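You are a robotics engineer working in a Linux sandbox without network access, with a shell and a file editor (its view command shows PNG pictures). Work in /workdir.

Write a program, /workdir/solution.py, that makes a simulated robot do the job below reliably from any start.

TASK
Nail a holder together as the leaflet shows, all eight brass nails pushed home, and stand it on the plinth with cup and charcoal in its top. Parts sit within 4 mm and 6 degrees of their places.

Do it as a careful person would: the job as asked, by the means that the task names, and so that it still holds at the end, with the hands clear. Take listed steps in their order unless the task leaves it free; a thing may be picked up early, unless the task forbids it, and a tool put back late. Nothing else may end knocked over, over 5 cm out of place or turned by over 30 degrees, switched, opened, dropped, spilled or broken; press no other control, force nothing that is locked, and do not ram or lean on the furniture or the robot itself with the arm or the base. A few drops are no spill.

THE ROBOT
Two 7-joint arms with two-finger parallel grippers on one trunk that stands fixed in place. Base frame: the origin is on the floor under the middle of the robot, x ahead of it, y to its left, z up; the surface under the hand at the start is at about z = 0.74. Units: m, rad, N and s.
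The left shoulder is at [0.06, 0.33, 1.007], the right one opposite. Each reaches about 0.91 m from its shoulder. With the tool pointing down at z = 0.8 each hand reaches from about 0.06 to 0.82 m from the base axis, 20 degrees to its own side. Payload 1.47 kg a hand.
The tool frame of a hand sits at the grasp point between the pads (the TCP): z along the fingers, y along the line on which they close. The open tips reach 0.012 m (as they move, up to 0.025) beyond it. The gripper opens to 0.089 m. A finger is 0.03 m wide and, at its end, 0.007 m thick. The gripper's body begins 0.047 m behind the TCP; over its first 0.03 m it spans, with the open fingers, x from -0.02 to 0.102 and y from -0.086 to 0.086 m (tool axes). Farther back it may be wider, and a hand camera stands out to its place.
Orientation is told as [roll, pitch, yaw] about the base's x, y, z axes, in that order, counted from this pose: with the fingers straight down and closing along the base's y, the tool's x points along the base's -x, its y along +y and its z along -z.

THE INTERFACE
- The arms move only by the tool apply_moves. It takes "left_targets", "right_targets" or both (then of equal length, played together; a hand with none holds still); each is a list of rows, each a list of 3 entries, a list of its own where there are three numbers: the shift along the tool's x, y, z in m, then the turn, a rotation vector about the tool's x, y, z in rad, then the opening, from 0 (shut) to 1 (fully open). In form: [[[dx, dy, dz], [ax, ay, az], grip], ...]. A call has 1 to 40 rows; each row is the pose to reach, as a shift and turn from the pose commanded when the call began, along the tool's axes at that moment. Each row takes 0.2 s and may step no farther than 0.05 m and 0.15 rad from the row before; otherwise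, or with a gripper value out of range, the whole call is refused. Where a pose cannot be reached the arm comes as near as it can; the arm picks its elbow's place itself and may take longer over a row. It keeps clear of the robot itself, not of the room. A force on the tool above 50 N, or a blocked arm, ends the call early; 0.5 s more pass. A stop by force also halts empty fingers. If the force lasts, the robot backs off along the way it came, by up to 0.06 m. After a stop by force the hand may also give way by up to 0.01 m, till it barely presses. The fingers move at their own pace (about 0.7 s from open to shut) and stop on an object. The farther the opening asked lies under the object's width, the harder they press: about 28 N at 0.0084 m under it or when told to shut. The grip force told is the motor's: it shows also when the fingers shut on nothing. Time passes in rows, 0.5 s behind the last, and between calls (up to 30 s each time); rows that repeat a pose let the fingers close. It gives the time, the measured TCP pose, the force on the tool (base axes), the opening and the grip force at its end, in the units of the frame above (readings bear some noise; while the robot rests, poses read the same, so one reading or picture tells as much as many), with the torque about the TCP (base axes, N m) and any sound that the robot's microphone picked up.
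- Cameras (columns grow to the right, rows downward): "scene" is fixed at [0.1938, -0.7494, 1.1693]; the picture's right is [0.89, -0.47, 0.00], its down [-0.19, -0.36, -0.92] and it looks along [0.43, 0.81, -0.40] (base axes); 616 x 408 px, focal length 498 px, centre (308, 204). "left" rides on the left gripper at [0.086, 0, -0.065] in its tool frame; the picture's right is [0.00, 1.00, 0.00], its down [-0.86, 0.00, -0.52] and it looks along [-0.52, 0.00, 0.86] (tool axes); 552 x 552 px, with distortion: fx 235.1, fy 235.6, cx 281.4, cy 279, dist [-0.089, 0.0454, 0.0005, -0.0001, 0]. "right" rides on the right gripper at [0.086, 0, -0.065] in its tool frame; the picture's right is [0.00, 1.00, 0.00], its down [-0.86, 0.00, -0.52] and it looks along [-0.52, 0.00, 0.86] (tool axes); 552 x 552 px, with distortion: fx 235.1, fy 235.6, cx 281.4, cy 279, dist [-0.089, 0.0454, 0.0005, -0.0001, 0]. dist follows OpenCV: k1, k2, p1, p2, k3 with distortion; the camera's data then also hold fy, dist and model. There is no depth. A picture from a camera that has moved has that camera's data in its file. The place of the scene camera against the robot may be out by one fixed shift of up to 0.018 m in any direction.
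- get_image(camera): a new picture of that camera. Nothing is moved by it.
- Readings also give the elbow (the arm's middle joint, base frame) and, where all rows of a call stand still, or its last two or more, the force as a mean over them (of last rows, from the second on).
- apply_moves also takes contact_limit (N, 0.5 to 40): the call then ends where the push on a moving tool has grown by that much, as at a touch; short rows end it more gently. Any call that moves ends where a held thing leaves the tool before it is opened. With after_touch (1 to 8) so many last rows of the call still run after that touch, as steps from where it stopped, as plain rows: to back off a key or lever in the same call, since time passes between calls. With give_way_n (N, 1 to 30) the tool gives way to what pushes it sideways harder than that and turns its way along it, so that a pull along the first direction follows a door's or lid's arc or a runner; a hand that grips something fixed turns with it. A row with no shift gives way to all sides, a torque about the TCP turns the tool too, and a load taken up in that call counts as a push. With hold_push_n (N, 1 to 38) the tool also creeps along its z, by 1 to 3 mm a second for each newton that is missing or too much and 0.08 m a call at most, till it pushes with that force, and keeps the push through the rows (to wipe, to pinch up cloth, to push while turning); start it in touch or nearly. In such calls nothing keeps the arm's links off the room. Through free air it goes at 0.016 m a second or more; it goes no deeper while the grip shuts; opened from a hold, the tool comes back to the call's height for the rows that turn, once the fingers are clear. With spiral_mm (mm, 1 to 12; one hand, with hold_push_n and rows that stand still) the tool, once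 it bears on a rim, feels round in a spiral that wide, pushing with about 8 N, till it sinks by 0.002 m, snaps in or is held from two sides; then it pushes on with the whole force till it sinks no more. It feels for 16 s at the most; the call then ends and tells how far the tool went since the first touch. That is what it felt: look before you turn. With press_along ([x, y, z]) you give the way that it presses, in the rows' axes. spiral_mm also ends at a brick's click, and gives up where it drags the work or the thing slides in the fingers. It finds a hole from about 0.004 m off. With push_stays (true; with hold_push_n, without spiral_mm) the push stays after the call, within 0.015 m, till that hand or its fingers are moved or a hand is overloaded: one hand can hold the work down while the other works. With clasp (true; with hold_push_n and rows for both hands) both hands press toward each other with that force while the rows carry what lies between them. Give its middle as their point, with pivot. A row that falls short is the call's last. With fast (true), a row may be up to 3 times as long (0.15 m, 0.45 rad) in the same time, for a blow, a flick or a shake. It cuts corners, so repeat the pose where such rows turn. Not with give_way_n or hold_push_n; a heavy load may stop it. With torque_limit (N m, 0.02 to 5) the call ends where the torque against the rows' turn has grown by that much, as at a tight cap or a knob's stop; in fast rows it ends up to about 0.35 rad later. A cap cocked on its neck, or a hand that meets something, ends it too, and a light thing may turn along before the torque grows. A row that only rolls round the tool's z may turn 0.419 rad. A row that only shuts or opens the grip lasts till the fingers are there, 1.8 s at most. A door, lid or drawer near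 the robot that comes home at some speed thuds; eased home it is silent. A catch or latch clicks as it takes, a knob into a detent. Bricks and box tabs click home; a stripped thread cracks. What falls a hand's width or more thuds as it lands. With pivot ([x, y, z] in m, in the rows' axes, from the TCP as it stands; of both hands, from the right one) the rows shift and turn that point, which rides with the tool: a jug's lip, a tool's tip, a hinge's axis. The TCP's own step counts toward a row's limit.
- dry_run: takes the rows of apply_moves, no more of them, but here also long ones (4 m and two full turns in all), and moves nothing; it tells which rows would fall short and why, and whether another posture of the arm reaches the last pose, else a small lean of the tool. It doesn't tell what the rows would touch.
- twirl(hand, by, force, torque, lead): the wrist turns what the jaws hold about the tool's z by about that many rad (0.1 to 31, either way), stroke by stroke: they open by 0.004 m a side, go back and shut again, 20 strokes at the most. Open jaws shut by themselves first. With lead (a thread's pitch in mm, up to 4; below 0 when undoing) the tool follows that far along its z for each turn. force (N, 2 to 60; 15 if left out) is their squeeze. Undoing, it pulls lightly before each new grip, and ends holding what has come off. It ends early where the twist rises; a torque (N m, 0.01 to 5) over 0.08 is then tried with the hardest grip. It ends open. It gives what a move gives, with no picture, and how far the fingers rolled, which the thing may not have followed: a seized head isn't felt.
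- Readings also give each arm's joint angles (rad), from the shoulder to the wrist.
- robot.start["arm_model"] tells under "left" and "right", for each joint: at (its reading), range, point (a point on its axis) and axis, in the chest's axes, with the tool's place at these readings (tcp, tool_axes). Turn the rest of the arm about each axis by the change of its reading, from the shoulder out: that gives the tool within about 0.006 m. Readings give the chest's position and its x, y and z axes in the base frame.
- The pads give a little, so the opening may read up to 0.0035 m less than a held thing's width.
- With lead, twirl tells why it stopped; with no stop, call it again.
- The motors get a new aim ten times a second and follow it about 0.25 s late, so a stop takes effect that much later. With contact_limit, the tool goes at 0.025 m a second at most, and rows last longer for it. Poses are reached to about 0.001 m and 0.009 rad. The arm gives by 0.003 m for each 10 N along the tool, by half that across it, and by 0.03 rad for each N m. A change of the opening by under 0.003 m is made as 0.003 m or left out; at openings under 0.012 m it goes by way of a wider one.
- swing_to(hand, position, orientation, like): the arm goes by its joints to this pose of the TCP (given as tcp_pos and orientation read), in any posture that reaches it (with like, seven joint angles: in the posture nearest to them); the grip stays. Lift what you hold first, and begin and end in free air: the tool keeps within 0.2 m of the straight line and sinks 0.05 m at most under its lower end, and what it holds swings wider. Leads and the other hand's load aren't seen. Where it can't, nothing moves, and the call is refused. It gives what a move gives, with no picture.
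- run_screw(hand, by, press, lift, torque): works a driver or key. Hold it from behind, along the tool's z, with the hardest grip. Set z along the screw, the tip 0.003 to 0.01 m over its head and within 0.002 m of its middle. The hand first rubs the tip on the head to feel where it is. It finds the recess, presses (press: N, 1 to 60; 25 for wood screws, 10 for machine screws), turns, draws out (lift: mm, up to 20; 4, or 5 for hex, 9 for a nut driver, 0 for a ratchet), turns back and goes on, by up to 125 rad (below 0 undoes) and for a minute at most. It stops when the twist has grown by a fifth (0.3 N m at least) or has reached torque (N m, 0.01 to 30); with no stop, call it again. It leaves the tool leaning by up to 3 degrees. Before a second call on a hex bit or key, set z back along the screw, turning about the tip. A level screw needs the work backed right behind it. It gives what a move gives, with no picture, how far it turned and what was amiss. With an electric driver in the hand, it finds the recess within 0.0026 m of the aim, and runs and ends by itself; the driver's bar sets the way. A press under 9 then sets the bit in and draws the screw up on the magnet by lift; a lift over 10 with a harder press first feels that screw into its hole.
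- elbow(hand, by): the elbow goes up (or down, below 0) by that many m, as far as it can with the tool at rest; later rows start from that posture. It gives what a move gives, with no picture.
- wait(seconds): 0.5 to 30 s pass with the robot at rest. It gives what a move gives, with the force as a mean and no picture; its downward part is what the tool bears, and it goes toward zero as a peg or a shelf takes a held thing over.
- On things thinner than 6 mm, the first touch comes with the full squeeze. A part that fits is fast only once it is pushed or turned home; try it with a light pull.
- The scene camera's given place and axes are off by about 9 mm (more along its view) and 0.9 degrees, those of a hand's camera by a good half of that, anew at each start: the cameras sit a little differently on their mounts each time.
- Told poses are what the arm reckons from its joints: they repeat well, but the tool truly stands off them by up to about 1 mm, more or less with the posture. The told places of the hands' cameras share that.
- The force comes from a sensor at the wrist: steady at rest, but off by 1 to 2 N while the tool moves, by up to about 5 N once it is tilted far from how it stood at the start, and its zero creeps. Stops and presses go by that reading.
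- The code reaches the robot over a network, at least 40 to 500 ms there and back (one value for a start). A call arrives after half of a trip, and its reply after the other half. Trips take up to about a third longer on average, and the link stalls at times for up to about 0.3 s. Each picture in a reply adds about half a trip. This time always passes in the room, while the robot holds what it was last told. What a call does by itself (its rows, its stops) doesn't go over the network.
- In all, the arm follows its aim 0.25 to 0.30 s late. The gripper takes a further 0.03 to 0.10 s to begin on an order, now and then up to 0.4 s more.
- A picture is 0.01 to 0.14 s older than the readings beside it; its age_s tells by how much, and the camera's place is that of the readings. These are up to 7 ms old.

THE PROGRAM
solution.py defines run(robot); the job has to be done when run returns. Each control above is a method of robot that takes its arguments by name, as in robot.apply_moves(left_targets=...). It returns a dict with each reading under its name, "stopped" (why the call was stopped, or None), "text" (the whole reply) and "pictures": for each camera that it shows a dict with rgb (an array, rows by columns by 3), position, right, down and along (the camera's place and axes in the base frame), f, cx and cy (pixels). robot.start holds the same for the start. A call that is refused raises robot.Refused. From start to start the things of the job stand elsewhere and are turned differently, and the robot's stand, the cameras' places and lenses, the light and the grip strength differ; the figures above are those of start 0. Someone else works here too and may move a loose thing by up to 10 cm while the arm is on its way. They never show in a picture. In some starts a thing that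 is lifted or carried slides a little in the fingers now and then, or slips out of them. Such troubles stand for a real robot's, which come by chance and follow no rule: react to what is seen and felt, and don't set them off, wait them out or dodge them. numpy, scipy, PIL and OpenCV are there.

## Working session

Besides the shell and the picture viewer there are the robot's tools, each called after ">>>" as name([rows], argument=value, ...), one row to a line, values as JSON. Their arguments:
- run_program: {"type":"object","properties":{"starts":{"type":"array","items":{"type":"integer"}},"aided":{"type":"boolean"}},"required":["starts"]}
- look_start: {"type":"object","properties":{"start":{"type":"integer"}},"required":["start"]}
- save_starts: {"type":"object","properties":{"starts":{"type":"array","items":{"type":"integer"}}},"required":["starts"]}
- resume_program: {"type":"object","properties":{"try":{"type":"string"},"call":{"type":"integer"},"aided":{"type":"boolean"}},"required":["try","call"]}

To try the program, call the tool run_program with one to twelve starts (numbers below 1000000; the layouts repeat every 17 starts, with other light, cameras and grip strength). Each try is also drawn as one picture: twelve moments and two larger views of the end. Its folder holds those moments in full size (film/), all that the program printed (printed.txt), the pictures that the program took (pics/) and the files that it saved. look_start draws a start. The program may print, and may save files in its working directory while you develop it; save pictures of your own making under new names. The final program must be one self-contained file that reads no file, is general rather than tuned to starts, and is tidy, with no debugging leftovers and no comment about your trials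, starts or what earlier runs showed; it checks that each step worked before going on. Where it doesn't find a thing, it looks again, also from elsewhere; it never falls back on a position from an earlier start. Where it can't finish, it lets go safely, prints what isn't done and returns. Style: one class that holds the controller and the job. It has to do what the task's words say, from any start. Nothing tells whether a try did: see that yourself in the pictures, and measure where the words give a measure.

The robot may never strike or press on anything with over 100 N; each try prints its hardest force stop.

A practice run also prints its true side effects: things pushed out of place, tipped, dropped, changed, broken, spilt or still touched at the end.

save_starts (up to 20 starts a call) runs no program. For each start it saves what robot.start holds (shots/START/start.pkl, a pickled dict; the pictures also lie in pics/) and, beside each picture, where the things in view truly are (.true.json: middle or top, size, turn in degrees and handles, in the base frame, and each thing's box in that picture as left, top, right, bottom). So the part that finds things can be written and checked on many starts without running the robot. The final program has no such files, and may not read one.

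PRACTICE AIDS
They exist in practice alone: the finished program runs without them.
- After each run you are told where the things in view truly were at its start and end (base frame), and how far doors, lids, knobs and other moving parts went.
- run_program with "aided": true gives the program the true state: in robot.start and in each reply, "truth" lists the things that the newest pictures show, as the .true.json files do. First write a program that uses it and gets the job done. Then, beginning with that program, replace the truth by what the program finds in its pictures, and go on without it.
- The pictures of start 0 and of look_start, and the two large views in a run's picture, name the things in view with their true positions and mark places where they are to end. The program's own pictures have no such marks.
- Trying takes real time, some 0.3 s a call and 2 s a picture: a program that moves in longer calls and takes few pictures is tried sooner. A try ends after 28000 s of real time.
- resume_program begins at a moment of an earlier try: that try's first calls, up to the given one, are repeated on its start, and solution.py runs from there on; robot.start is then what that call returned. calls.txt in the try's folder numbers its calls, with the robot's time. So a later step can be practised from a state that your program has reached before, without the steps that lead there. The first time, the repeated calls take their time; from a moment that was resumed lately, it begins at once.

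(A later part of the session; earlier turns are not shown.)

```bash
cd /workdir && cat src/i_carry.py src/j_work.py
```

```text
    # Taking, passing and putting

    def refit(self, item, views, spread, frame=None):
        """Corrects a thing's pose from the views. Tells whether they show it there."""
        loads = [self.held(hand) for hand, load in self.load.items() if load and load.name != item.name]
        around = solids_of(self.others(item.name, "table") + loads)
        if item.shape is NAIL:
            screens = grown(around, MM) if item.name in self.things else []
            patches = [patch_of(view, carry(item.pose, NAIL_BALLS[:, :3]), 11 * MM, screens) for view in views]
            steps = np.vstack([np.zeros(6), self.chance.normal(0, 0.35, (400, 6)) * spread])
            pose, agreement = fit_nail(patches, [nudged(item.pose, step, frame) for step in steps], spread, frame)
        else:
            fits = []
            for step in np.vstack([np.zeros(6), self.chance.normal(0, 0.6, (23, 6)) * spread]):
                fits.append(fit_pose(views, item.shape, nudged(item.pose, step, frame), spread, around, (12, 8, 5, 3, 2, 1.5), frame))
                pose, agreement, _ = max(fits, key=lambda fit: fit[1])
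                if agreement > 0.9 - 0.02 * len(fits) and sum(close(fit[0], pose, MM, DEG) for fit in fits) > 2:
                    break
        self.log("refit", item.name, agreement, pose, "by", (pose[:3, 3] - item.pose[:3, 3]) @ (np.eye(4) if frame is None else frame)[:3, :3] / MM, rotvec(pose @ inverse(item.pose)) @ (np.eye(4) if frame is None else frame)[:3, :3] / DEG, item.shape is NAIL or len(fits))  #dev
        if agreement > 0.45:
            item.pose = pose
        return agreement > 0.45

    def confirm(self, item, views, spread):
        if not self.refit(item, views, spread):
            item.lost = True
            raise Trouble(f"the {item.name} isn't where it was")

    def held(self, hand):
        load = self.load[hand]
        return thing(load.name, load.shape, self.measured(hand) @ load.pose)

    def measure_load(self, hand, views, spread=None, frame=shift(z=0.02)):
        """Corrects how a load sits in a hand, by shifts along and turns about the axes of a frame on the tool."""
        item, tool = self.held(hand), self.measured(hand)
        if not self.refit(item, views, spread or (PINCHED if self.width(hand) < 0.02 else SPANNED), tool @ frame):
            raise Trouble(f"the {item.name} isn't to be seen in the {hand} hand")
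        self.load[hand].pose = inverse(tool) @ item.pose

    def reach(self, hand, tool, force=5, slack=2.5 * MM):
        """Feels its way to a pose, and goes back if it meets something before."""
        start = self.aim[hand]
        if not self.move(hand, tool, slack + 3 * MM, contact_limit=force) and not close(self.aim[hand], tool, slack, 0.05):
            self.move(hand, start)
            raise Trouble(f"the {hand} hand met something")

    def grasp(self, hand, item, grip):
        width = self.set_fingers(hand, grip.width - grip.play - 8 * MM)
        if abs(width - grip.width) > grip.play:
            self.set_fingers(hand, grip.opening)
            raise Trouble(f"the {hand} hand missed the {item.name}")
        pose = inverse(self.measured(hand)) @ item.pose @ grip.tool
        load = self.load[hand] = thing(item.name, item.shape, shift(pose[0, 3], 0, pose[2, 3]) @ inverse(grip.tool))
        load.width, load.grip = width, grip

    def let_go(self, hand):
        load, self.load[hand] = self.load[hand], None
        self.set_fingers(hand, load.grip.release)

    def hover(self, hand, tool, least, opening=None):
        """Takes a hand close to a pose, with a straight way left. Gives the shift from that pose."""
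        self.make_way(OTHER[hand], tool)
        pose = self.clear_of(hand, tool, 10 * MM, least, opening)
        self.travel(hand, pose, tool)
        return pose @ inverse(tool)

    def take(self, item, way):
        """Picks a thing up. Till that has worked, it counts as lost."""
        hand, grip = way.hand, way.grip
        item.pose = way.pose
        self.set_fingers(hand, WIDE_OPEN)
        offset = self.hover(hand, item.pose @ grip.tool, 0.04, grip.opening)
        self.confirm(item, [self.picture(hand)], LYING)
        tool = item.pose @ grip.tool
        if clearance([tool], grip.opening, self.others(item.name, "table"))[0] < -MM:
            raise Trouble(f"the {item.name} lies otherwise than it seemed")
        self.opening[hand], item.lost = grip.opening, True
        self.move(hand, offset @ tool)
        if clearance([tool], grip.opening, self.others(item.name) if item.shape is NAIL else [self.things["table"]])[0] < 2.5 * MM:
            self.reach(hand, shift(z=-3.5 * MM) @ tool, 3, 6 * MM)
        else:
            self.reach(hand, tool)
        self.grasp(hand, item, grip)
        del self.things[item.name]
        self.move(hand, self.clear_of(hand, tool, 10 * MM, 0.04), contact_limit=15)

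    def hand_over(self, giver, grip):
        taker, load, spread, frame = OTHER[giver], self.load[giver], LOOSE, shift(z=0.02)
        if load.shape is NAIL:
            tilt = 0.6 if load.width > HEAD_RADIUS else 0
            spread, frame = [0.01, 0.01, 0.01, tilt, tilt, 0], load.pose
        else:
            self.measure_load(giver, [self.picture(giver)])
        near = grip.tool @ shift(z=-0.02 - 0.45 * load.size)
        far = near @ shift(x=-0.075, z=-0.03)
        pose = self.meeting(giver, grip, far)
        self.set_fingers(taker, grip.opening)
        self.make_way(taker, pose)
        self.travel(giver, pose, pose @ shift(z=-0.07))
        item = self.held(giver)
        self.travel(taker, item.pose @ far, item.pose @ grip.tool)
        views = [self.picture(taker)]
        self.move(taker, item.pose @ near)
        self.measure_load(giver, views + [self.picture(taker)], spread, frame)
        item = self.held(giver)
        self.move(taker, item.pose @ near)
        self.reach(taker, item.pose @ grip.tool, 4, 3 * MM)
        self.grasp(taker, item, grip)
        self.let_go(giver)
        self.move(giver, pose @ shift(z=-0.07))

    def fetch(self, item, targets):
        """Gets a thing into a hand so that it can be brought to one of the (cost, pose) targets. Gives the hand and that pose."""
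        for _ in range(6):
            chain = self.choose(item, targets)
            if chain:
                self.log("fetch", item.name, *[f"{way.hand} {way.cost:.1f} g{[g is way.grip for g in item.kind.all_grips].index(True)}" for way in chain])  #dev
                if not self.load[chain[0].hand]:
                    self.take(item, chain[0])
                for giver, taker in zip(chain, chain[1:]):
                    if giver.hand != taker.hand:
                        self.hand_over(giver.hand, taker.grip)
                return chain[-1].hand, self.best_target(chain[-1].hand, targets)
            if not self.ways(item, targets, item.kind.grips, True):
                break
            item = self.set_aside(item)
            item = self.find_again(item) if item.lost else item
        raise Trouble(f"there is no way to hold the {item.name}")

    def set_aside(self, item):
        """Lays a thing on a free part of the table that is easy to reach. If it can't be gripped, it is pushed."""
        pick = self.cheapest([(way.cost, way) for way in self.picks(item, item.kind.all_grips)])
        if not pick:
            return self.push(item)
        self.log("aside", item.name, pick.hand, pick.cost, [g is pick.grip for g in item.kind.all_grips].index(True))  #dev
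        if not self.load[pick.hand]:
            self.take(item, pick)
        pose = self.held(pick.hand).pose
        level = placed(pose, (0, 0, 0.5 * MM - (item.shape.corners @ pose[2, :3]).min()))
        targets = [(cost, shift(*spot) @ turn(z=yaw * DEG) @ level) for cost, spot in self.open_spots(item, 5) for yaw in range(0, 360, 45)]
        tool = self.best_target(pick.hand, targets) @ inverse(self.load[pick.hand].pose)
        self.hover(pick.hand, tool, 0.03)
        item = self.set_down(pick.hand, tool, 25 * MM)
        item.lost = True
        return item

    def push(self, item):
        """Pushes a thing toward the open with the shut finger tips."""
        hand, tool, way = self.best_push(item)
        self.set_fingers(hand, WIDE_OPEN)
        offset = self.hover(hand, shift(*item.pose[:3, 3]) @ tool, 0.04, MM)
        self.confirm(item, [self.picture(hand)], LYING)
        tool, item.lost = shift(*item.pose[:3, 3]) @ tool, True
        self.opening[hand] = 0
        self.move(hand, offset @ tool)
        self.reach(hand, shift(z=-3 * MM) @ tool, 3, 6 * MM)
        self.move(hand, shift(z=MM) @ placed(tool, self.measured(hand)[:3, 3]))
        self.move(hand, shift(*way) @ self.aim[hand], 1, 2 * MM, contact_limit=8)
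        self.move(hand, self.clear_of(hand, self.aim[hand], AIR, 0.05), contact_limit=15)
        return item

    def set_down(self, hand, tool, slack):
        """Lowers a load till it bears on something near a pose, and lets it go there."""
        load, start = self.load[hand], self.aim[hand]
        self.move(hand, shift(z=-slack - 4 * MM) @ tool, 2 * slack + 6 * MM, contact_limit=10 if load.size > 0.07 else 4)
        if not close(self.measured(hand), tool, slack + MM, 0.1):
            self.move(hand, start)
            raise Trouble(f"the {load.name} doesn't come to rest where it should")
        self.move(hand, shift(z=self.measured(hand)[2, 3] - self.aim[hand][2, 3]) @ self.aim[hand])
        item = self.note(load.name, load.shape, self.held(hand).pose)
        self.let_go(hand)
        self.move(hand, self.clear_of(hand, self.aim[hand], AIR, 0.05), contact_limit=10)
        if self.room(hand, [self.aim[hand]], WIDE_OPEN)[0] > 5 * MM:
            self.set_fingers(hand, WIDE_OPEN)
        return item

    def base_in(self, views, base, insist=False):
        """Where the views show a thing that something is put on. The jig stays, so it only tells how the arm is off."""
        if base.kind:
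            (self.confirm if insist else self.refit)(base, views, LYING)
            return base.pose
        around = solids_of(self.others(base.name, "table") + [self.held(hand) for hand in OTHER if self.load[hand]])
        pose, agreement, _ = fit_pose(views, base.shape, base.pose, SLIGHT, around, (10, 7, 5, 3, 2, 1.5))
        self.log("base", agreement, inverse(base.pose) @ pose)  #dev
        return pose if agreement > 0.45 else base.pose

    def place(self, name, base, *places):
        """Brings a thing to any of its places on a base."""
        base = self.things[base]
        hand, target = self.fetch(self.things.get(name) or self.load[LEFT] or self.load[RIGHT], [(0, base.pose @ place) for place in places])
        load, place = self.load[hand], inverse(base.pose) @ target
        offset = self.hover(hand, load.grip.rise @ target @ inverse(load.pose), 0.02)
        views = [self.picture(hand)]
        self.measure_load(hand, views)
        seen = self.base_in(views, base, self.variety % 2 == 0)
        tool = load.grip.rise @ seen @ place @ inverse(load.pose)
        self.move(hand, shift(z=-5 * MM) @ offset @ tool)
        item = self.set_down(hand, tool, 3.5 * MM)
        views = [self.picture(hand)]
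        seen = self.base_in(views, base)
        pose, agreement, _ = fit_pose(views, item.shape, seen @ place, SEATED, solids_of(self.others(name, "table")), (4, 3, 2, 1.5))
        self.log("sits", name, agreement, inverse(seen @ place) @ pose)  #dev
        item.pose = pose
        if agreement < 0.6:
            self.confirm(item, views, LOOSE)
        if not close(item.pose, seen @ place, 3 * MM, 4 * DEG):
            raise Trouble(f"the {name} doesn't sit in its place")

    # Nailing

    def next_nail(self):
        """The nail in a hand, or else one that is easy to take. Those near bay B go first, as they are in the way later."""
        def judge(nail):
            return min([way.cost for way in self.picks(nail, nail.kind.grips)] + [10]) / 4

        bay = (self.things["jig"].pose @ BAY_B)[:3, 3]
        return (self.load[LEFT] or self.load[RIGHT]
                or self.cheapest([(10 * norm(nail.pose[:3, 3] - bay), nail) for nail in self.loose_nails()], judge) or self.find_nail())

    def reseat(self, hand):
        """Passes a nail that sits badly to the other hand, so that it can be taken anew."""
        load = self.load[hand]
        self.hand_over(hand, self.cheapest([(grip.cost, grip) for grip in load.kind.between if can_pass(load.grip, grip)]))

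    def set_nail(self, name, hole):
        """Sticks a nail through a hole of a keyhole panel into the side panel under it."""
        panel = self.things[name]
        mouth = panel.pose @ shift(*hole) @ OVER
        targets = [(abs(yaw) / 40, mouth @ turn(z=(side + yaw) * DEG) @ at_mm(z=-7)) for side in (-90, 90) for yaw in both_ways(15, 30)]
        hand, target = self.fetch(self.next_nail(), targets)
        load, mouth = self.load[hand], placed(target, mouth[:3, 3])
        inward = shift(*-7 * MM * np.sign(hole[1]) * panel.pose[:3, 1])

        def at(depth):
            return mouth @ shift(z=depth * MM - NAIL_LENGTH) @ inverse(load.pose)

        # A first look tells how the nail leans, a touch on the panel how far it stands out, a second look where the hole is.
        self.make_way(OTHER[hand], at(16))
        self.travel(hand, inward @ at(-10), at(16))
        self.measure_load(hand, [self.picture(hand)], [0.01, 0.002, 0, 0.5, 0, 0], shift(*load.pose[:3, 3]))
        if abs(load.pose[1, 2]) > 0.42 or self.room(hand, [at(9)])[0] < -MM or self.plan(hand, [at(-10), at(9)])[0] == np.inf:
            self.reseat(hand)
            raise Trouble("a nail leans too much in the fingers")
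        self.move(hand, inward @ at(-10))
        if self.move(hand, inward @ at(8), 18 * MM, 0.6 * MM, contact_limit=3):
            raise Trouble("a nail doesn't stand out of the fingers")
        touch = self.measured(hand)
        self.move(hand, inverse(inward) @ shift(z=8 * MM) @ self.aim[hand])
        view = self.picture(hand)
        self.confirm(panel, [view], SEATED)
        point, darkness = hole_in(view, placed(mouth, carry(panel.pose, hole)))
        self.log("hole", (point - carry(panel.pose, hole)) / MM, darkness)  #dev
        if darkness < 0.05:
            raise Trouble("a nail hole isn't to be seen")
        mouth = placed(mouth, point)
        load.pose = load.pose @ shift(z=-carry(inverse(mouth) @ touch @ load.pose, NAIL_POINT)[2])
        self.measure_load(hand, [view], [0.01, 0.002, 0, 0.03, 0, 0], shift(*carry(load.pose, NAIL_POINT)))
        self.log("in hand", load.pose, "nominal", inverse(load.grip.tool))  #dev

        # A lean toward the camera doesn't show, so it is felt for.
        seen, self.snapped = load.pose, False
        for lean in both_ways(4, 8, 12, 16):
            load.pose = nudged(seen, (0, 0, 0, 0, lean * DEG, 0))
            self.move(hand, at(-3))
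            if self.move(hand, at(5), 8 * MM, 0.7 * MM, contact_limit=3) or close(self.aim[hand], at(5), 2.5 * MM, 0.05):
                break
            self.move(hand, at(-3))
        else:
            self.reseat(hand)
            raise Trouble("a nail missed its hole")
        self.move(hand, at(19), 14 * MM, 0.8 * MM, contact_limit=16)
        self.log("pushed to", (inverse(mouth) @ self.held(hand).pose)[:3, 3] / MM + (0, 0, 20), self.force(hand), "lean", lean)  #dev
        self.let_go(hand)
        self.nails_left -= 1
        self.standing = hand, placed(turn_between(self.aim[hand][:3, 2], mouth[:3, 2]) @ self.aim[hand], point)
        self.move(hand, at(-8))

    def nail(self, name, hole):
        """Sets a nail and presses on it with the shut finger tips till it snaps home."""
        if not self.standing:
            self.set_nail(name, hole)
        hand, mouth = self.standing

        def at(height):
            return mouth @ shift(z=-height * MM - tip_reach(0))

        self.make_way(OTHER[hand], at(0))
        self.travel(hand, at(23), at(0))
        self.set_fingers(hand, 0)
        self.move(hand, at(-22), 39 * MM, contact_limit=38)
        height = -(inverse(at(0)) @ self.measured(hand))[2, 3]
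        self.log("pressed to", height / MM, self.force(hand), self.snapped)  #dev
        self.move(hand, at(30))
        if not self.snapped:
            self.set_fingers(hand, WIDE_OPEN)
            if not brass_at(self.picture(hand), carry(mouth, [0, 0, HEAD_HALF - max(height, 2 * HEAD_HALF)])):
                self.standing, self.nails_left = None, self.nails_left + 1
                raise Trouble("a nail has left its hole")
            if height > 2 * HEAD_HALF + 1.5 * MM or self.variety < 2:
                raise Trouble("a nail doesn't go home")
        self.standing = None

    def join(self, name, panel, *parts):
        """Takes a nailed panel and the parts under it as one thing from now on."""
        self.note(name, KINDS[name].shape, self.things.pop(panel).pose @ inverse(FACE_PLACE))
        for part in parts:
            del self.things[part]

    # The job

    def stand_clear(self):
        """Gets the hands into free air on their own sides."""
        for hand in sorted(OTHER, key=lambda hand: bool(self.load[hand])):
            self.withdraw(hand)
        for hand in (LEFT, RIGHT, LEFT):
            with contextlib.suppress(Trouble):
                self.make_way(hand, shift(0.45, 0, TABLE_TOP + 0.15) @ DOWN)

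    def recover(self):
        """Lays down what keeps causing trouble in a hand, and finds what is lost."""
        self.stand_clear()
        load = self.load[LEFT] or self.load[RIGHT]
        if load and self.variety % 3 == 0:
            self.set_aside(load)
        for item in [item for item in self.things.values() if item.lost]:
            self.find_again(item)

    def persist(self, step, *arguments):
        """Does a step, and again with more variety as long as it runs into trouble. Gives the trouble that is left."""
        for self.variety in range(TRIES):
            try:
                if self.variety:
                    self.recover()
                return step(*arguments)
            except (Trouble, self.robot.Refused, ValueError) as trouble:
                self.log("TROUBLE", trouble, "" if isinstance(trouble, Trouble) else _tb.format_exc()[-900:])  #dev
                print("T#%d" % self.robot.n, str(trouble)[:60])  #dev
                self.save("trouble")  #dev
                if self.variety == TRIES - 1:
                    return trouble

    def steps(self):
        def nailing(panel):
            return [(f"push nail {number} home in {panel}", self.nail, panel, hole) for number, hole in enumerate(HOLES, 1)]

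        half = turn(z=np.pi)
        return [("find the things", self.survey),
                ("stand side panel 1 in bay A", self.place, "side panel 1", "jig", BAY_A @ SIDE_PLACES[1]),
                ("stand side panel 2 in bay A", self.place, "side panel 2", "jig", BAY_A @ SIDE_PLACES[0]),
                ("lay keyhole panel 1 on", self.place, "keyhole panel 1", "jig", BAY_A @ FACE_PLACE),
                *nailing("keyhole panel 1"),
                ("", self.join, "trough", "keyhole panel 1", "side panel 1", "side panel 2"),
                ("turn it over into bay B", self.place, "trough", "jig", BAY_B @ OVER),
                ("lay keyhole panel 2 on", self.place, "keyhole panel 2", "jig", BAY_B @ FACE_PLACE),
                *nailing("keyhole panel 2"),
                ("", self.join, "holder", "keyhole panel 2", "trough"),
                ("stand the holder on the plinth", self.place, "holder", "plinth", ON_PLINTH, half @ ON_PLINTH),
                ("hang the cup in the holder", self.place, "cup", "holder", CUP_PLACE, CUP_PLACE @ half),
                ("lay the charcoal in the cup", self.place, "charcoal", "cup", at_mm(z=9), at_mm(z=9) @ half)]

    def work(self):
        steps = self.steps()
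        for number, (_, step, *arguments) in enumerate(steps):
            if number < getattr(self, "done", 0): continue  #dev
            self.log("=== STEP", _)  #dev
            trouble = self.persist(step, *arguments)
            if trouble:
                print(f"Stopped because {trouble}. Not done:", "; ".join(name for name, *_ in steps[number:] if name))
                break
            self.done = number + 1; self.save("after " + _)  #dev
        else:
            print("The holder is nailed together and stands on the plinth with cup and charcoal.")
        for hand in OTHER:
            with contextlib.suppress(Trouble, self.robot.Refused):
                if self.load[hand]:
                    self.set_aside(self.load[hand])
        with contextlib.suppress(Trouble, self.robot.Refused):
            self.stand_clear()


def run(robot):
    Job(robot).work()
```

```bash
cd /workdir; ls dev; cat dev/hooks.py dev/x_all.py dev/lib.py dev/t_nplan.py dev/t_end.py dev/t_hard.py dev/T dev/L dev/G
```

```text
G
L
T
base0.py
build.py
cal0.py
crop.py
fitjig.py
fitparts.py
fitparts2.py
geo.py
hooks.py
lib.py
mont.py
nails.py
ov.py
sub.py
survey.py
t1.py
t_cal.py
t_col.py
t_drop.py
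t_end.py
t_fallen.py
t_far.py
t_find.py
t_hard.py
t_held.py
t_ho.py
t_hole.py
t_hole2.py
t_jig.py
t_map.py
t_nail.py
t_nplan.py
t_rough.py
t_rough2.py
t_route.py
t_spots.py
t_tilt.py
t_truth.py
t_ways.py
tri0.py
x_a.py
x_all.py
x_b.py
x_c.py
x_pad.py
x_rim.py
x_survey.py
x_sw2.py
x_swing.py


import warnings; warnings.simplefilter('ignore')
import pickle as _pk, time as _time, sys, traceback as _tb
np.set_printoptions(suppress=True, linewidth=250)
_LOG = open('log.txt', 'w'); _T0 = _time.time(); _N = [0]
def _fmt(a):
    if isinstance(a, np.ndarray):
        if a.shape == (4, 4): return '<%s %s>' % (_fmt((a[:3, 3] / MM).round(1)), _fmt((Rotation.from_matrix(a[:3, :3]).as_euler('xyz') / DEG).round(1)))
        return '[' + ' '.join('%g' % round(float(x), 4) for x in a.ravel()) + ']'
    if isinstance(a, (float, np.floating)): return '%g' % round(float(a), 4)
    return str(a)
def _log(self, *a):
    _LOG.write('#%d %.0fs ' % (getattr(self.robot, 'n', 0), self.readings['clock']) + ' '.join(_fmt(x) for x in a) + '\n'); _LOG.flush()
def _trace(self, tag, hand):
    r = self.readings; m = self.measured(hand)
    extra = [l for l in r['text'].splitlines() if not l.startswith(('left_', 'right_', 'clock', 'chest', 'left joints', 'right joints'))]
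    self.log('  .', tag, hand[0], m @ DOWN, 'e', ((m[:3, 3] - self.aim[hand][:3, 3]) / MM).round(1), 'F', self.force(hand), 'w', round(self.width(hand) / MM, 1), r[hand + '_finger_force'], *(['q', self.joints(hand).round(1)] if tag == 'swing' else []), *[e.replace('the force on the tool changed by as much as was asked; the commanded pose now lies on the row\'s line, as far along as the tool got', 'CONTACT') for e in extra])
def _keep(self, hand, picture, view):
    p = dict(picture); p.update(cam=hand, name=sys._getframe(2).f_code.co_name + '<' + sys._getframe(3).f_code.co_name, camera=view.camera, tool=view.tool, width=view.width, truth=self.robot.truth, call=self.robot.n, aim=dict(self.aim), widths={h: self.width(h) for h in OTHER},
             things={k: v.pose for k, v in self.things.items()}, load={h: (l.name, l.pose) if l else None for h, l in self.load.items()})
    _pk.dump(p, open('p%03d.pkl' % _N[0], 'wb')); view.n = _N[0]; self.log('  . pic', _N[0], hand[0], p['name']); _N[0] += 1
Job.log, Job.trace, Job.keep = _log, _trace, _keep
class _Spy:
    def __init__(s, robot): s.r = robot; s.start = robot.start; s.Refused = robot.Refused; s.n = 0; s.truth = None
    def __getattr__(s, name):
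        def call(**k):
            out = getattr(s.r, name)(**k)
            s.n += 1
            if name == 'get_image': s.truth = out.get('truth')
            return out
        return call
import io as _io, base64 as _b64
def _named():
    d = {k: v for k, v in globals().items() if isinstance(v, SimpleNamespace) and k.isupper()}
    for k, v in KINDS.items():
        d['kind ' + k] = v
        for i, g in enumerate(v.all_grips): d['grip %s %d' % (k, i)] = g
    return d
def _save(self, label):
    ids = {id(v): k for k, v in _named().items()}
    class P(_pk.Pickler):
        def persistent_id(s, o): return ids.get(id(o))
    with open('state%04d.pkl' % self.robot.n, 'wb') as f: P(f).dump({k: v for k, v in vars(self).items() if k != 'robot'})
    self.log('=== STATE', self.robot.n, label)
def _restore(self, text, n):
    names = _named()
    class U(_pk.Unpickler):
        def persistent_load(s, k): return names[k]
    vars(self).update(U(_io.BytesIO(_b64.b64decode(text))).load()); self.robot.n = n
Job.save = _save
def _job(robot):
    if '_STATE' not in globals(): return Job(_Spy(robot))
    self = Job.__new__(Job); self.robot = _Spy(robot); _restore(self, *_STATE); return self
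def run(robot):
    self=_job(robot)
    try: self.work()
    except Exception: print(_tb.format_exc()[-700:])
    print('real',round(_time.time()-_T0),'cpu',round(_time.process_time()))
import glob,pickle,sys,time,os
for f in sorted(glob.glob('/workdir/src/[a-z]_*.py')): pass
exec(''.join(open(f).read() for f in sorted(glob.glob('/workdir/src/[a-z]_*.py'))))
np.set_printoptions(suppress=True,linewidth=200)
def load(run): return [pickle.load(open(f,'rb')) for f in sorted(glob.glob(run+'/p[0-9]*.pkl'))]
def overlay(view,items,S=600,pad=15,gamma=0.7,others=(),window=None,spacing=2*MM):
    uv=[]; sol=sum((solids_at(s,p) for s,p in items),[])+list(others)
    for s,p in items:
        sm=edge_samples(s,spacing); i=visible_edges(view,sm,p,sol); uv.append(project(view,carry(p,sm.points[i])))
    uv=np.vstack(uv) if uv else np.zeros((0,2))
    if window is not None: c=np.array(window[:2]); h=window[2]
    elif len(uv): c=(uv.min(0)+uv.max(0))/2; h=(uv.max(0)-uv.min(0)).max()/2+pad
    else: c=np.array([276,276]); h=276
    k=S/(2*h); im=cv2.warpAffine((255*(view.rgb[:,:,::-1]/255.)**gamma).astype(np.uint8),np.array([[k,0,-(c[0]-h)*k],[0,k,-(c[1]-h)*k]]),(S,S),flags=cv2.INTER_CUBIC)
    for q in (uv-c+h)*k: cv2.circle(im,(int(q[0]*8),int(q[1]*8)),7,(255,255,0),-1,cv2.LINE_AA,3)
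    return im
def sheet(ims,cols,name='tmp/m.png',labels=None):
    ims=[np.ascontiguousarray(i) for i in ims]
    if labels is not None:
        for i,l in zip(ims,labels): cv2.putText(i,str(l),(4,16),0,0.5,(0,255,255),1,cv2.LINE_AA)
    H=max(i.shape[0] for i in ims); W=max(i.shape[1] for i in ims)
    ims=[cv2.copyMakeBorder(i,0,H-i.shape[0],0,W-i.shape[1],0) for i in ims]
    while len(ims)%cols: ims.append(np.zeros_like(ims[0]))
    cv2.imwrite('/workdir/'+name,np.vstack([np.hstack(ims[i:i+cols]) for i in range(0,len(ims),cols)]))
def shapefit(make,par,pose,views,spread,mount=None,reaches=(5,4,3,2,2,1.5,1.5),perview=False,others=(),pspread=3.0):
    names=list(par); p0=np.array([par[n] for n in names],float); n=len(names)
    base=make(**par); sm=edge_samples(base,2*MM); E=base.edges[sm.edge]
    sp=np.r_[spread,[pspread*MM]*n,[0.005]*3+[0.01]*3 if mount is not None else [1e-7]*6,([0.0003]*3+[0.001]*3)*len(views) if perview else []]
    x=np.zeros(len(sp)); cams=[v.camera.copy() for v in views]; cache={}
    def shp(x):
        key=x[6:6+n].tobytes()
        if key not in cache: cache[key]=make(**dict(zip(names,p0+x[6:6+n]/MM)))
        return cache[key]
    def pts(x):
        C=shp(x).corners; return carry(pose@nudge(x),C[E[:,0]]*(1-sm.part)+C[E[:,1]]*sm.part)
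    def cam(x,k): return cams[k]@nudge(x[6+n:12+n])@(nudge(x[12+n+6*k:]) if perview else np.eye(4))
    for reach in reaches:
        P=pts(x); T=pose@nudge(x); obs=[]; sm.points=carry(inverse(T),P)
        for k,v in enumerate(views):
            v.camera=cam(x,k); i=visible_edges(v,sm,T,solids_at(shp(x),T)+list(others))
            if len(i): obs.append((k,i)+find_edges(v,P[i],sm.along[i]@T[:3,:3].T,reach))
        def mis(x):
            P=pts(x); return np.concatenate([dot(project(views[k],P[i],cam(x,k))-f,a) for k,i,f,a,w in obs])
        w=np.concatenate([o[4] for o in obs]); x=solve(mis,w,sp,reach*0.6,x); r=mis(x)
    print('n',len(r),'score',(w*np.exp(-r*r)).mean().round(3),'med',np.median(abs(r[w>0.5])).round(3))
    for k,v in enumerate(views): v.camera=cam(x,k)
    out={k:round(float(v),2) for k,v in zip(names,p0+x[6:6+n]/MM)}; T=pose@nudge(x)
    print(out,(T[:3,3]/MM).round(1),(rotvec(T)/DEG).round(2)); 
    if mount is not None: print('mount',(x[6+n:12+n]*1000).round(2))
    return out,T
MOUNT = shift(0.0868, 0.0007, -0.0643) @ turn(y=-31.1 * DEG) @ turn(z=90 * DEG)
def survey_run(s): return sorted(glob.glob('/workdir/runs/00[567]_start%d'%s))[-1]
def all_truth(P):
    out=[]
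    for p in P:
        for t in p['truth'] or []:
            if not any(t['name']==u['name'] and norm(np.array(t['centre'])-u['centre'])<0.004 for u in out): out.append(t)
    return out
def view_of(p,corr=None,margin=None):
    v=make_view(p,inverse(p['tool'])@told_camera(p),inverse(told_camera(p))@p['camera'] if corr is None else corr,p['width'],(margin or 2.5)*MM); v.hand=p['cam']
    if 'widths' in p: o=OTHER[v.hand]; v.partner=solids_of([hand_at(p['aim'][o],p['widths'][o])])
    return v
def survey(s):
    P=load(survey_run(s)); C=pickle.load(open('/workdir/tmp/cal.pkl','rb'))[s]
    return [view_of(p,C[p['cam']][1]) for p in P],C[LEFT][0],all_truth(P)
def true_things(T,J):
    o=[('jig',JIG,J)]
    for t in T:
        c=t['centre']; B=shift(c[0],c[1],0.74); y=t.get('yaw',0)*DEG; n=t['name']
        if n=='small plinth': o.append(('plinth',PLINTH,B@turn(z=y)))
        if n=='tin cup': o.append(('cup',CUP,B@turn(z=y)))
        if n=='charcoal tablet': o.append(('charcoal',CHARCOAL,B))
        if n=='nail block': o.append(('nail block',NAIL_BLOCK,B@turn(z=y+np.pi/2)))
        if n=='slotted block': o.append(('slotted',SLOTTED_BLOCK,B@turn(z=y)))
        if n=='panel rest': o.append(('rack',RACK,B@turn(z=y+np.pi/2)))
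        if n=='leaflet': o.append(('leaflet',LEAFLET,B@turn(z=y+np.pi/2)@shift(-0.0975)))
        if n=='drilled side panel': o.append(('side',SIDE_PANEL,B@turn(z=y+np.pi)@SIDE_REST))
        if n=='drilled keyhole panel': o.append(('face',FACE_PANEL,B@turn(z=y+np.pi)@FACE_REST))
    return o
def known_solids(s,V,J,T):
    O=true_things(T,J)
    if not any(o[0]=='leaflet' for o in O):
        c=J[:2,3]; p=search(V,LEAFLET,shift(z=0.74),c+(0.05,-0.15),c+(0.25,0.15),np.arange(-10,11,2)*DEG,1,5*MM)[0][1]
        O.append(('leaflet',LEAFLET,fit_pose(V,LEAFLET,p,[0.01,0.01,0.001,0.002,0.002,0.1],solids_at(JIG,J))[0]))
    return O,sum((solids_at(o[1],o[2]) for o in O),[])
class _Fake:
    def __init__(s,n): s.start=pickle.load(open('/workdir/shots/%d/start.pkl'%n,'rb'))
def offline_job(s):
    self=Job(_Fake(s)); O=pickle.load(open('/workdir/tmp/O%d.pkl'%s,'rb')); n={}
    SH={'jig':JIG,'plinth':PLINTH,'cup':CUP,'charcoal':CHARCOAL,'nail block':NAIL_BLOCK,'slotted':SLOTTED_BLOCK,'rack':RACK,'leaflet':LEAFLET,'side':SIDE_PANEL,'face':FACE_PANEL}
    for k,p in O:
        n[k]=n.get(k,0)+1
        self.note({'side':'side panel %d'%n[k],'face':'keyhole panel %d'%n[k],'slotted':'slotted block'}.get(k,k),SH[k],p@CHARCOAL_REST if k=='charcoal' else p)
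    self.note('borders',BORDERS,self.things['jig'].pose)
    for i,p in enumerate(pickle.load(open('/workdir/tmp/N%d.pkl'%s,'rb'))): self.note('nail %d'%(i+1),NAIL,p)
    return self
Job.log=lambda *a:None
def eul(p): return '%s %s'%((p[:3,3]/MM).round(),(Rotation.from_matrix((p@DOWN)[:3,:3]).as_euler('xyz')/DEG).round())
def restored(path):
    import io
    d = {k: v for k, v in globals().items() if isinstance(v, SimpleNamespace) and k.isupper()}
    for k, v in KINDS.items():
        d['kind ' + k] = v
        for i, g in enumerate(v.all_grips): d['grip %s %d' % (k, i)] = g
    class U(pickle.Unpickler):
        def persistent_load(s, k): return d[k]
    self = Job.__new__(Job); vars(self).update(U(open(path,'rb')).load()); return self
exec(open('dev/lib.py').read())
for s in map(int,sys.argv[1:]):
    self=offline_job(s); T=self.things; J=T['jig'].pose; out=[]; t=time.time()
    for bay in (BAY_A,BAY_B):
        self.note('holder',HOLDER,J@bay); o=[]
        for hole in HOLES:
            mouth=J@bay@FACE_PLACE@shift(*hole)@OVER
            targets = [(abs(yaw) / 40, mouth @ turn(z=(side + yaw) * DEG) @ at_mm(z=-7)) for side in (-90, 90) for yaw in both_ways(15, 30)]
            W=self.ways(T['nail 1'],targets,KINDS['fallen nail'].grips,True)
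            o.append('/'.join('%.0f'%min([w.cost for w in W if w.hand==h]+[99]) for h in OTHER))
        out.append(' '.join(o))
    o=[]
    for n in self.loose_nails():
        c=self.choose(n,targets); o.append('%d:%.0f'%(len(c),c[0].cost) if c else 'aside%d'%len(self.picks(n,n.kind.all_grips)))
    print(s,' | '.join(out),'||',' '.join(o),'%.0fs'%(time.time()-t),flush=True)
exec(open('dev/lib.py').read())
half=turn(z=np.pi)
for s in map(int,sys.argv[1:]):
    self=offline_job(s); T=self.things; J=T['jig'].pose; P=T['plinth'].pose; H=P@ON_PLINTH; out=[]
    def go(name,tg):
        it=T[name]; W=self.ways(it,[(0,p) for p in tg],it.kind.grips,True); K=self.ways(it,[(0,it.pose@t) for t in it.kind.twins],it.kind.grips); C=self.choose(it,[(0,p) for p in tg],it.kind.grips)
        out.append('%s %s/%s:%s'%(name[:4],'%.1f'%K[0].cost if K else 'NONE','%.1f'%W[0].cost if W else 'NONE','%s%s%.1f'%(C[0].hand[0],C[1].hand[0],C[0].cost+C[1].cost) if C else 'NONE')); it.pose=tg[0]
    go('side panel 1',[J@BAY_A@SIDE_PLACES[1]]); go('side panel 2',[J@BAY_A@SIDE_PLACES[0]]); go('keyhole panel 1',[J@BAY_A@FACE_PLACE])
    for n in list(T):
        if 'side' in n or n=='keyhole panel 1' or T[n].shape is NAIL: del T[n]
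    go('keyhole panel 2',[J@BAY_B@FACE_PLACE]); del T['keyhole panel 2']
    self.note('holder',HOLDER,J@BAY_B); go('holder',[H,P@half@ON_PLINTH]); go('cup',[H@CUP_PLACE,H@CUP_PLACE@half]); go('charcoal',[H@CUP_PLACE@at_mm(z=9),H@CUP_PLACE@half@at_mm(z=9)])
    print(s,(P[:2,3]/MM).round(),round(heading(P)/DEG),' '.join(out),flush=True)
exec(open('dev/lib.py').read())
def lg(self,*a):
    if a[0]=='push?': print('   push',a[1],eul(a[2]@DOWN),a[3].round(),round(a[4]/MM,1))
Job.log=lg
for s in map(int,sys.argv[1:]):
    self=offline_job(s); T=self.things; J=T['jig'].pose
    self.note('trough',TROUGH,J@BAY_A)
    for k in ('side panel 1','side panel 2','keyhole panel 1'): del T[k]
    for n in self.loose_nails():
        if self.picks(n,n.kind.grips): continue
        t=time.time(); W=self.picks(n,n.kind.all_grips); rel=inverse(J)@n.pose; G=n.kind.all_grips; i0=len(G)-36*22
        def d(w): i=[g is w.grip for g in G].index(True)-i0; return '%s %.1f skew %d c%d room %.1f'%(w.hand[0],w.cost,-180+10*(i//22),i%22//2,clearance([w.pose@w.grip.tool],w.grip.opening,self.others(n.name,'table'))[0]/MM)
        print(s,n.name,(rel[:2,3]/MM).round(),round(np.arctan2(rel[1,2],rel[0,2])/DEG),len(W),[d(w) for w in W[:2]],'%.0fs'%(time.time()-t),flush=True)
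        if not W or W[0].cost>9:
            try: self.best_push(n); print('   %.0fs'%(time.time()-t))
            except Trouble as e: print('  ',e,'%.0fs'%(time.time()-t))
#!/bin/bash
# T script argsA -- argsB : two processes side by side
s=$1; shift; a=(); while [ "$1" != "--" ]; do a+=("$1"); shift; done; shift
OMP_NUM_THREADS=1 python3 $s "${a[@]}" > tmp/a.txt 2>&1 & OMP_NUM_THREADS=1 python3 $s "$@" > tmp/b.txt 2>&1; wait; cat tmp/a.txt tmp/b.txt
#!/bin/bash
awk -v a=$2 -v b=$3 '{n=substr($1,2)+0; if(n>=a&&n<=b)print}' /workdir/runs/$1/log.txt | sed 's/it found no way there; nothing moved//; s/   \. / /' | sed "s/the force on the tool changed by as much as was asked/CONTACT/; s/; the commanded pose.*//" | cut -c1-${4:-210}
#!/bin/bash
# summary lines: G run from to width
awk -v a=${2:-0} -v b=${3:-9999} '{n=substr($1,2)+0} n>=a && n<=b' /workdir/runs/$1/log.txt | grep -v "  \. \|STATE" | sed 's/ by \[/ by[/; s/\([0-9]\.[0-9][0-9]\)[0-9]*/\1/g' | cut -c1-${4:-150}
```

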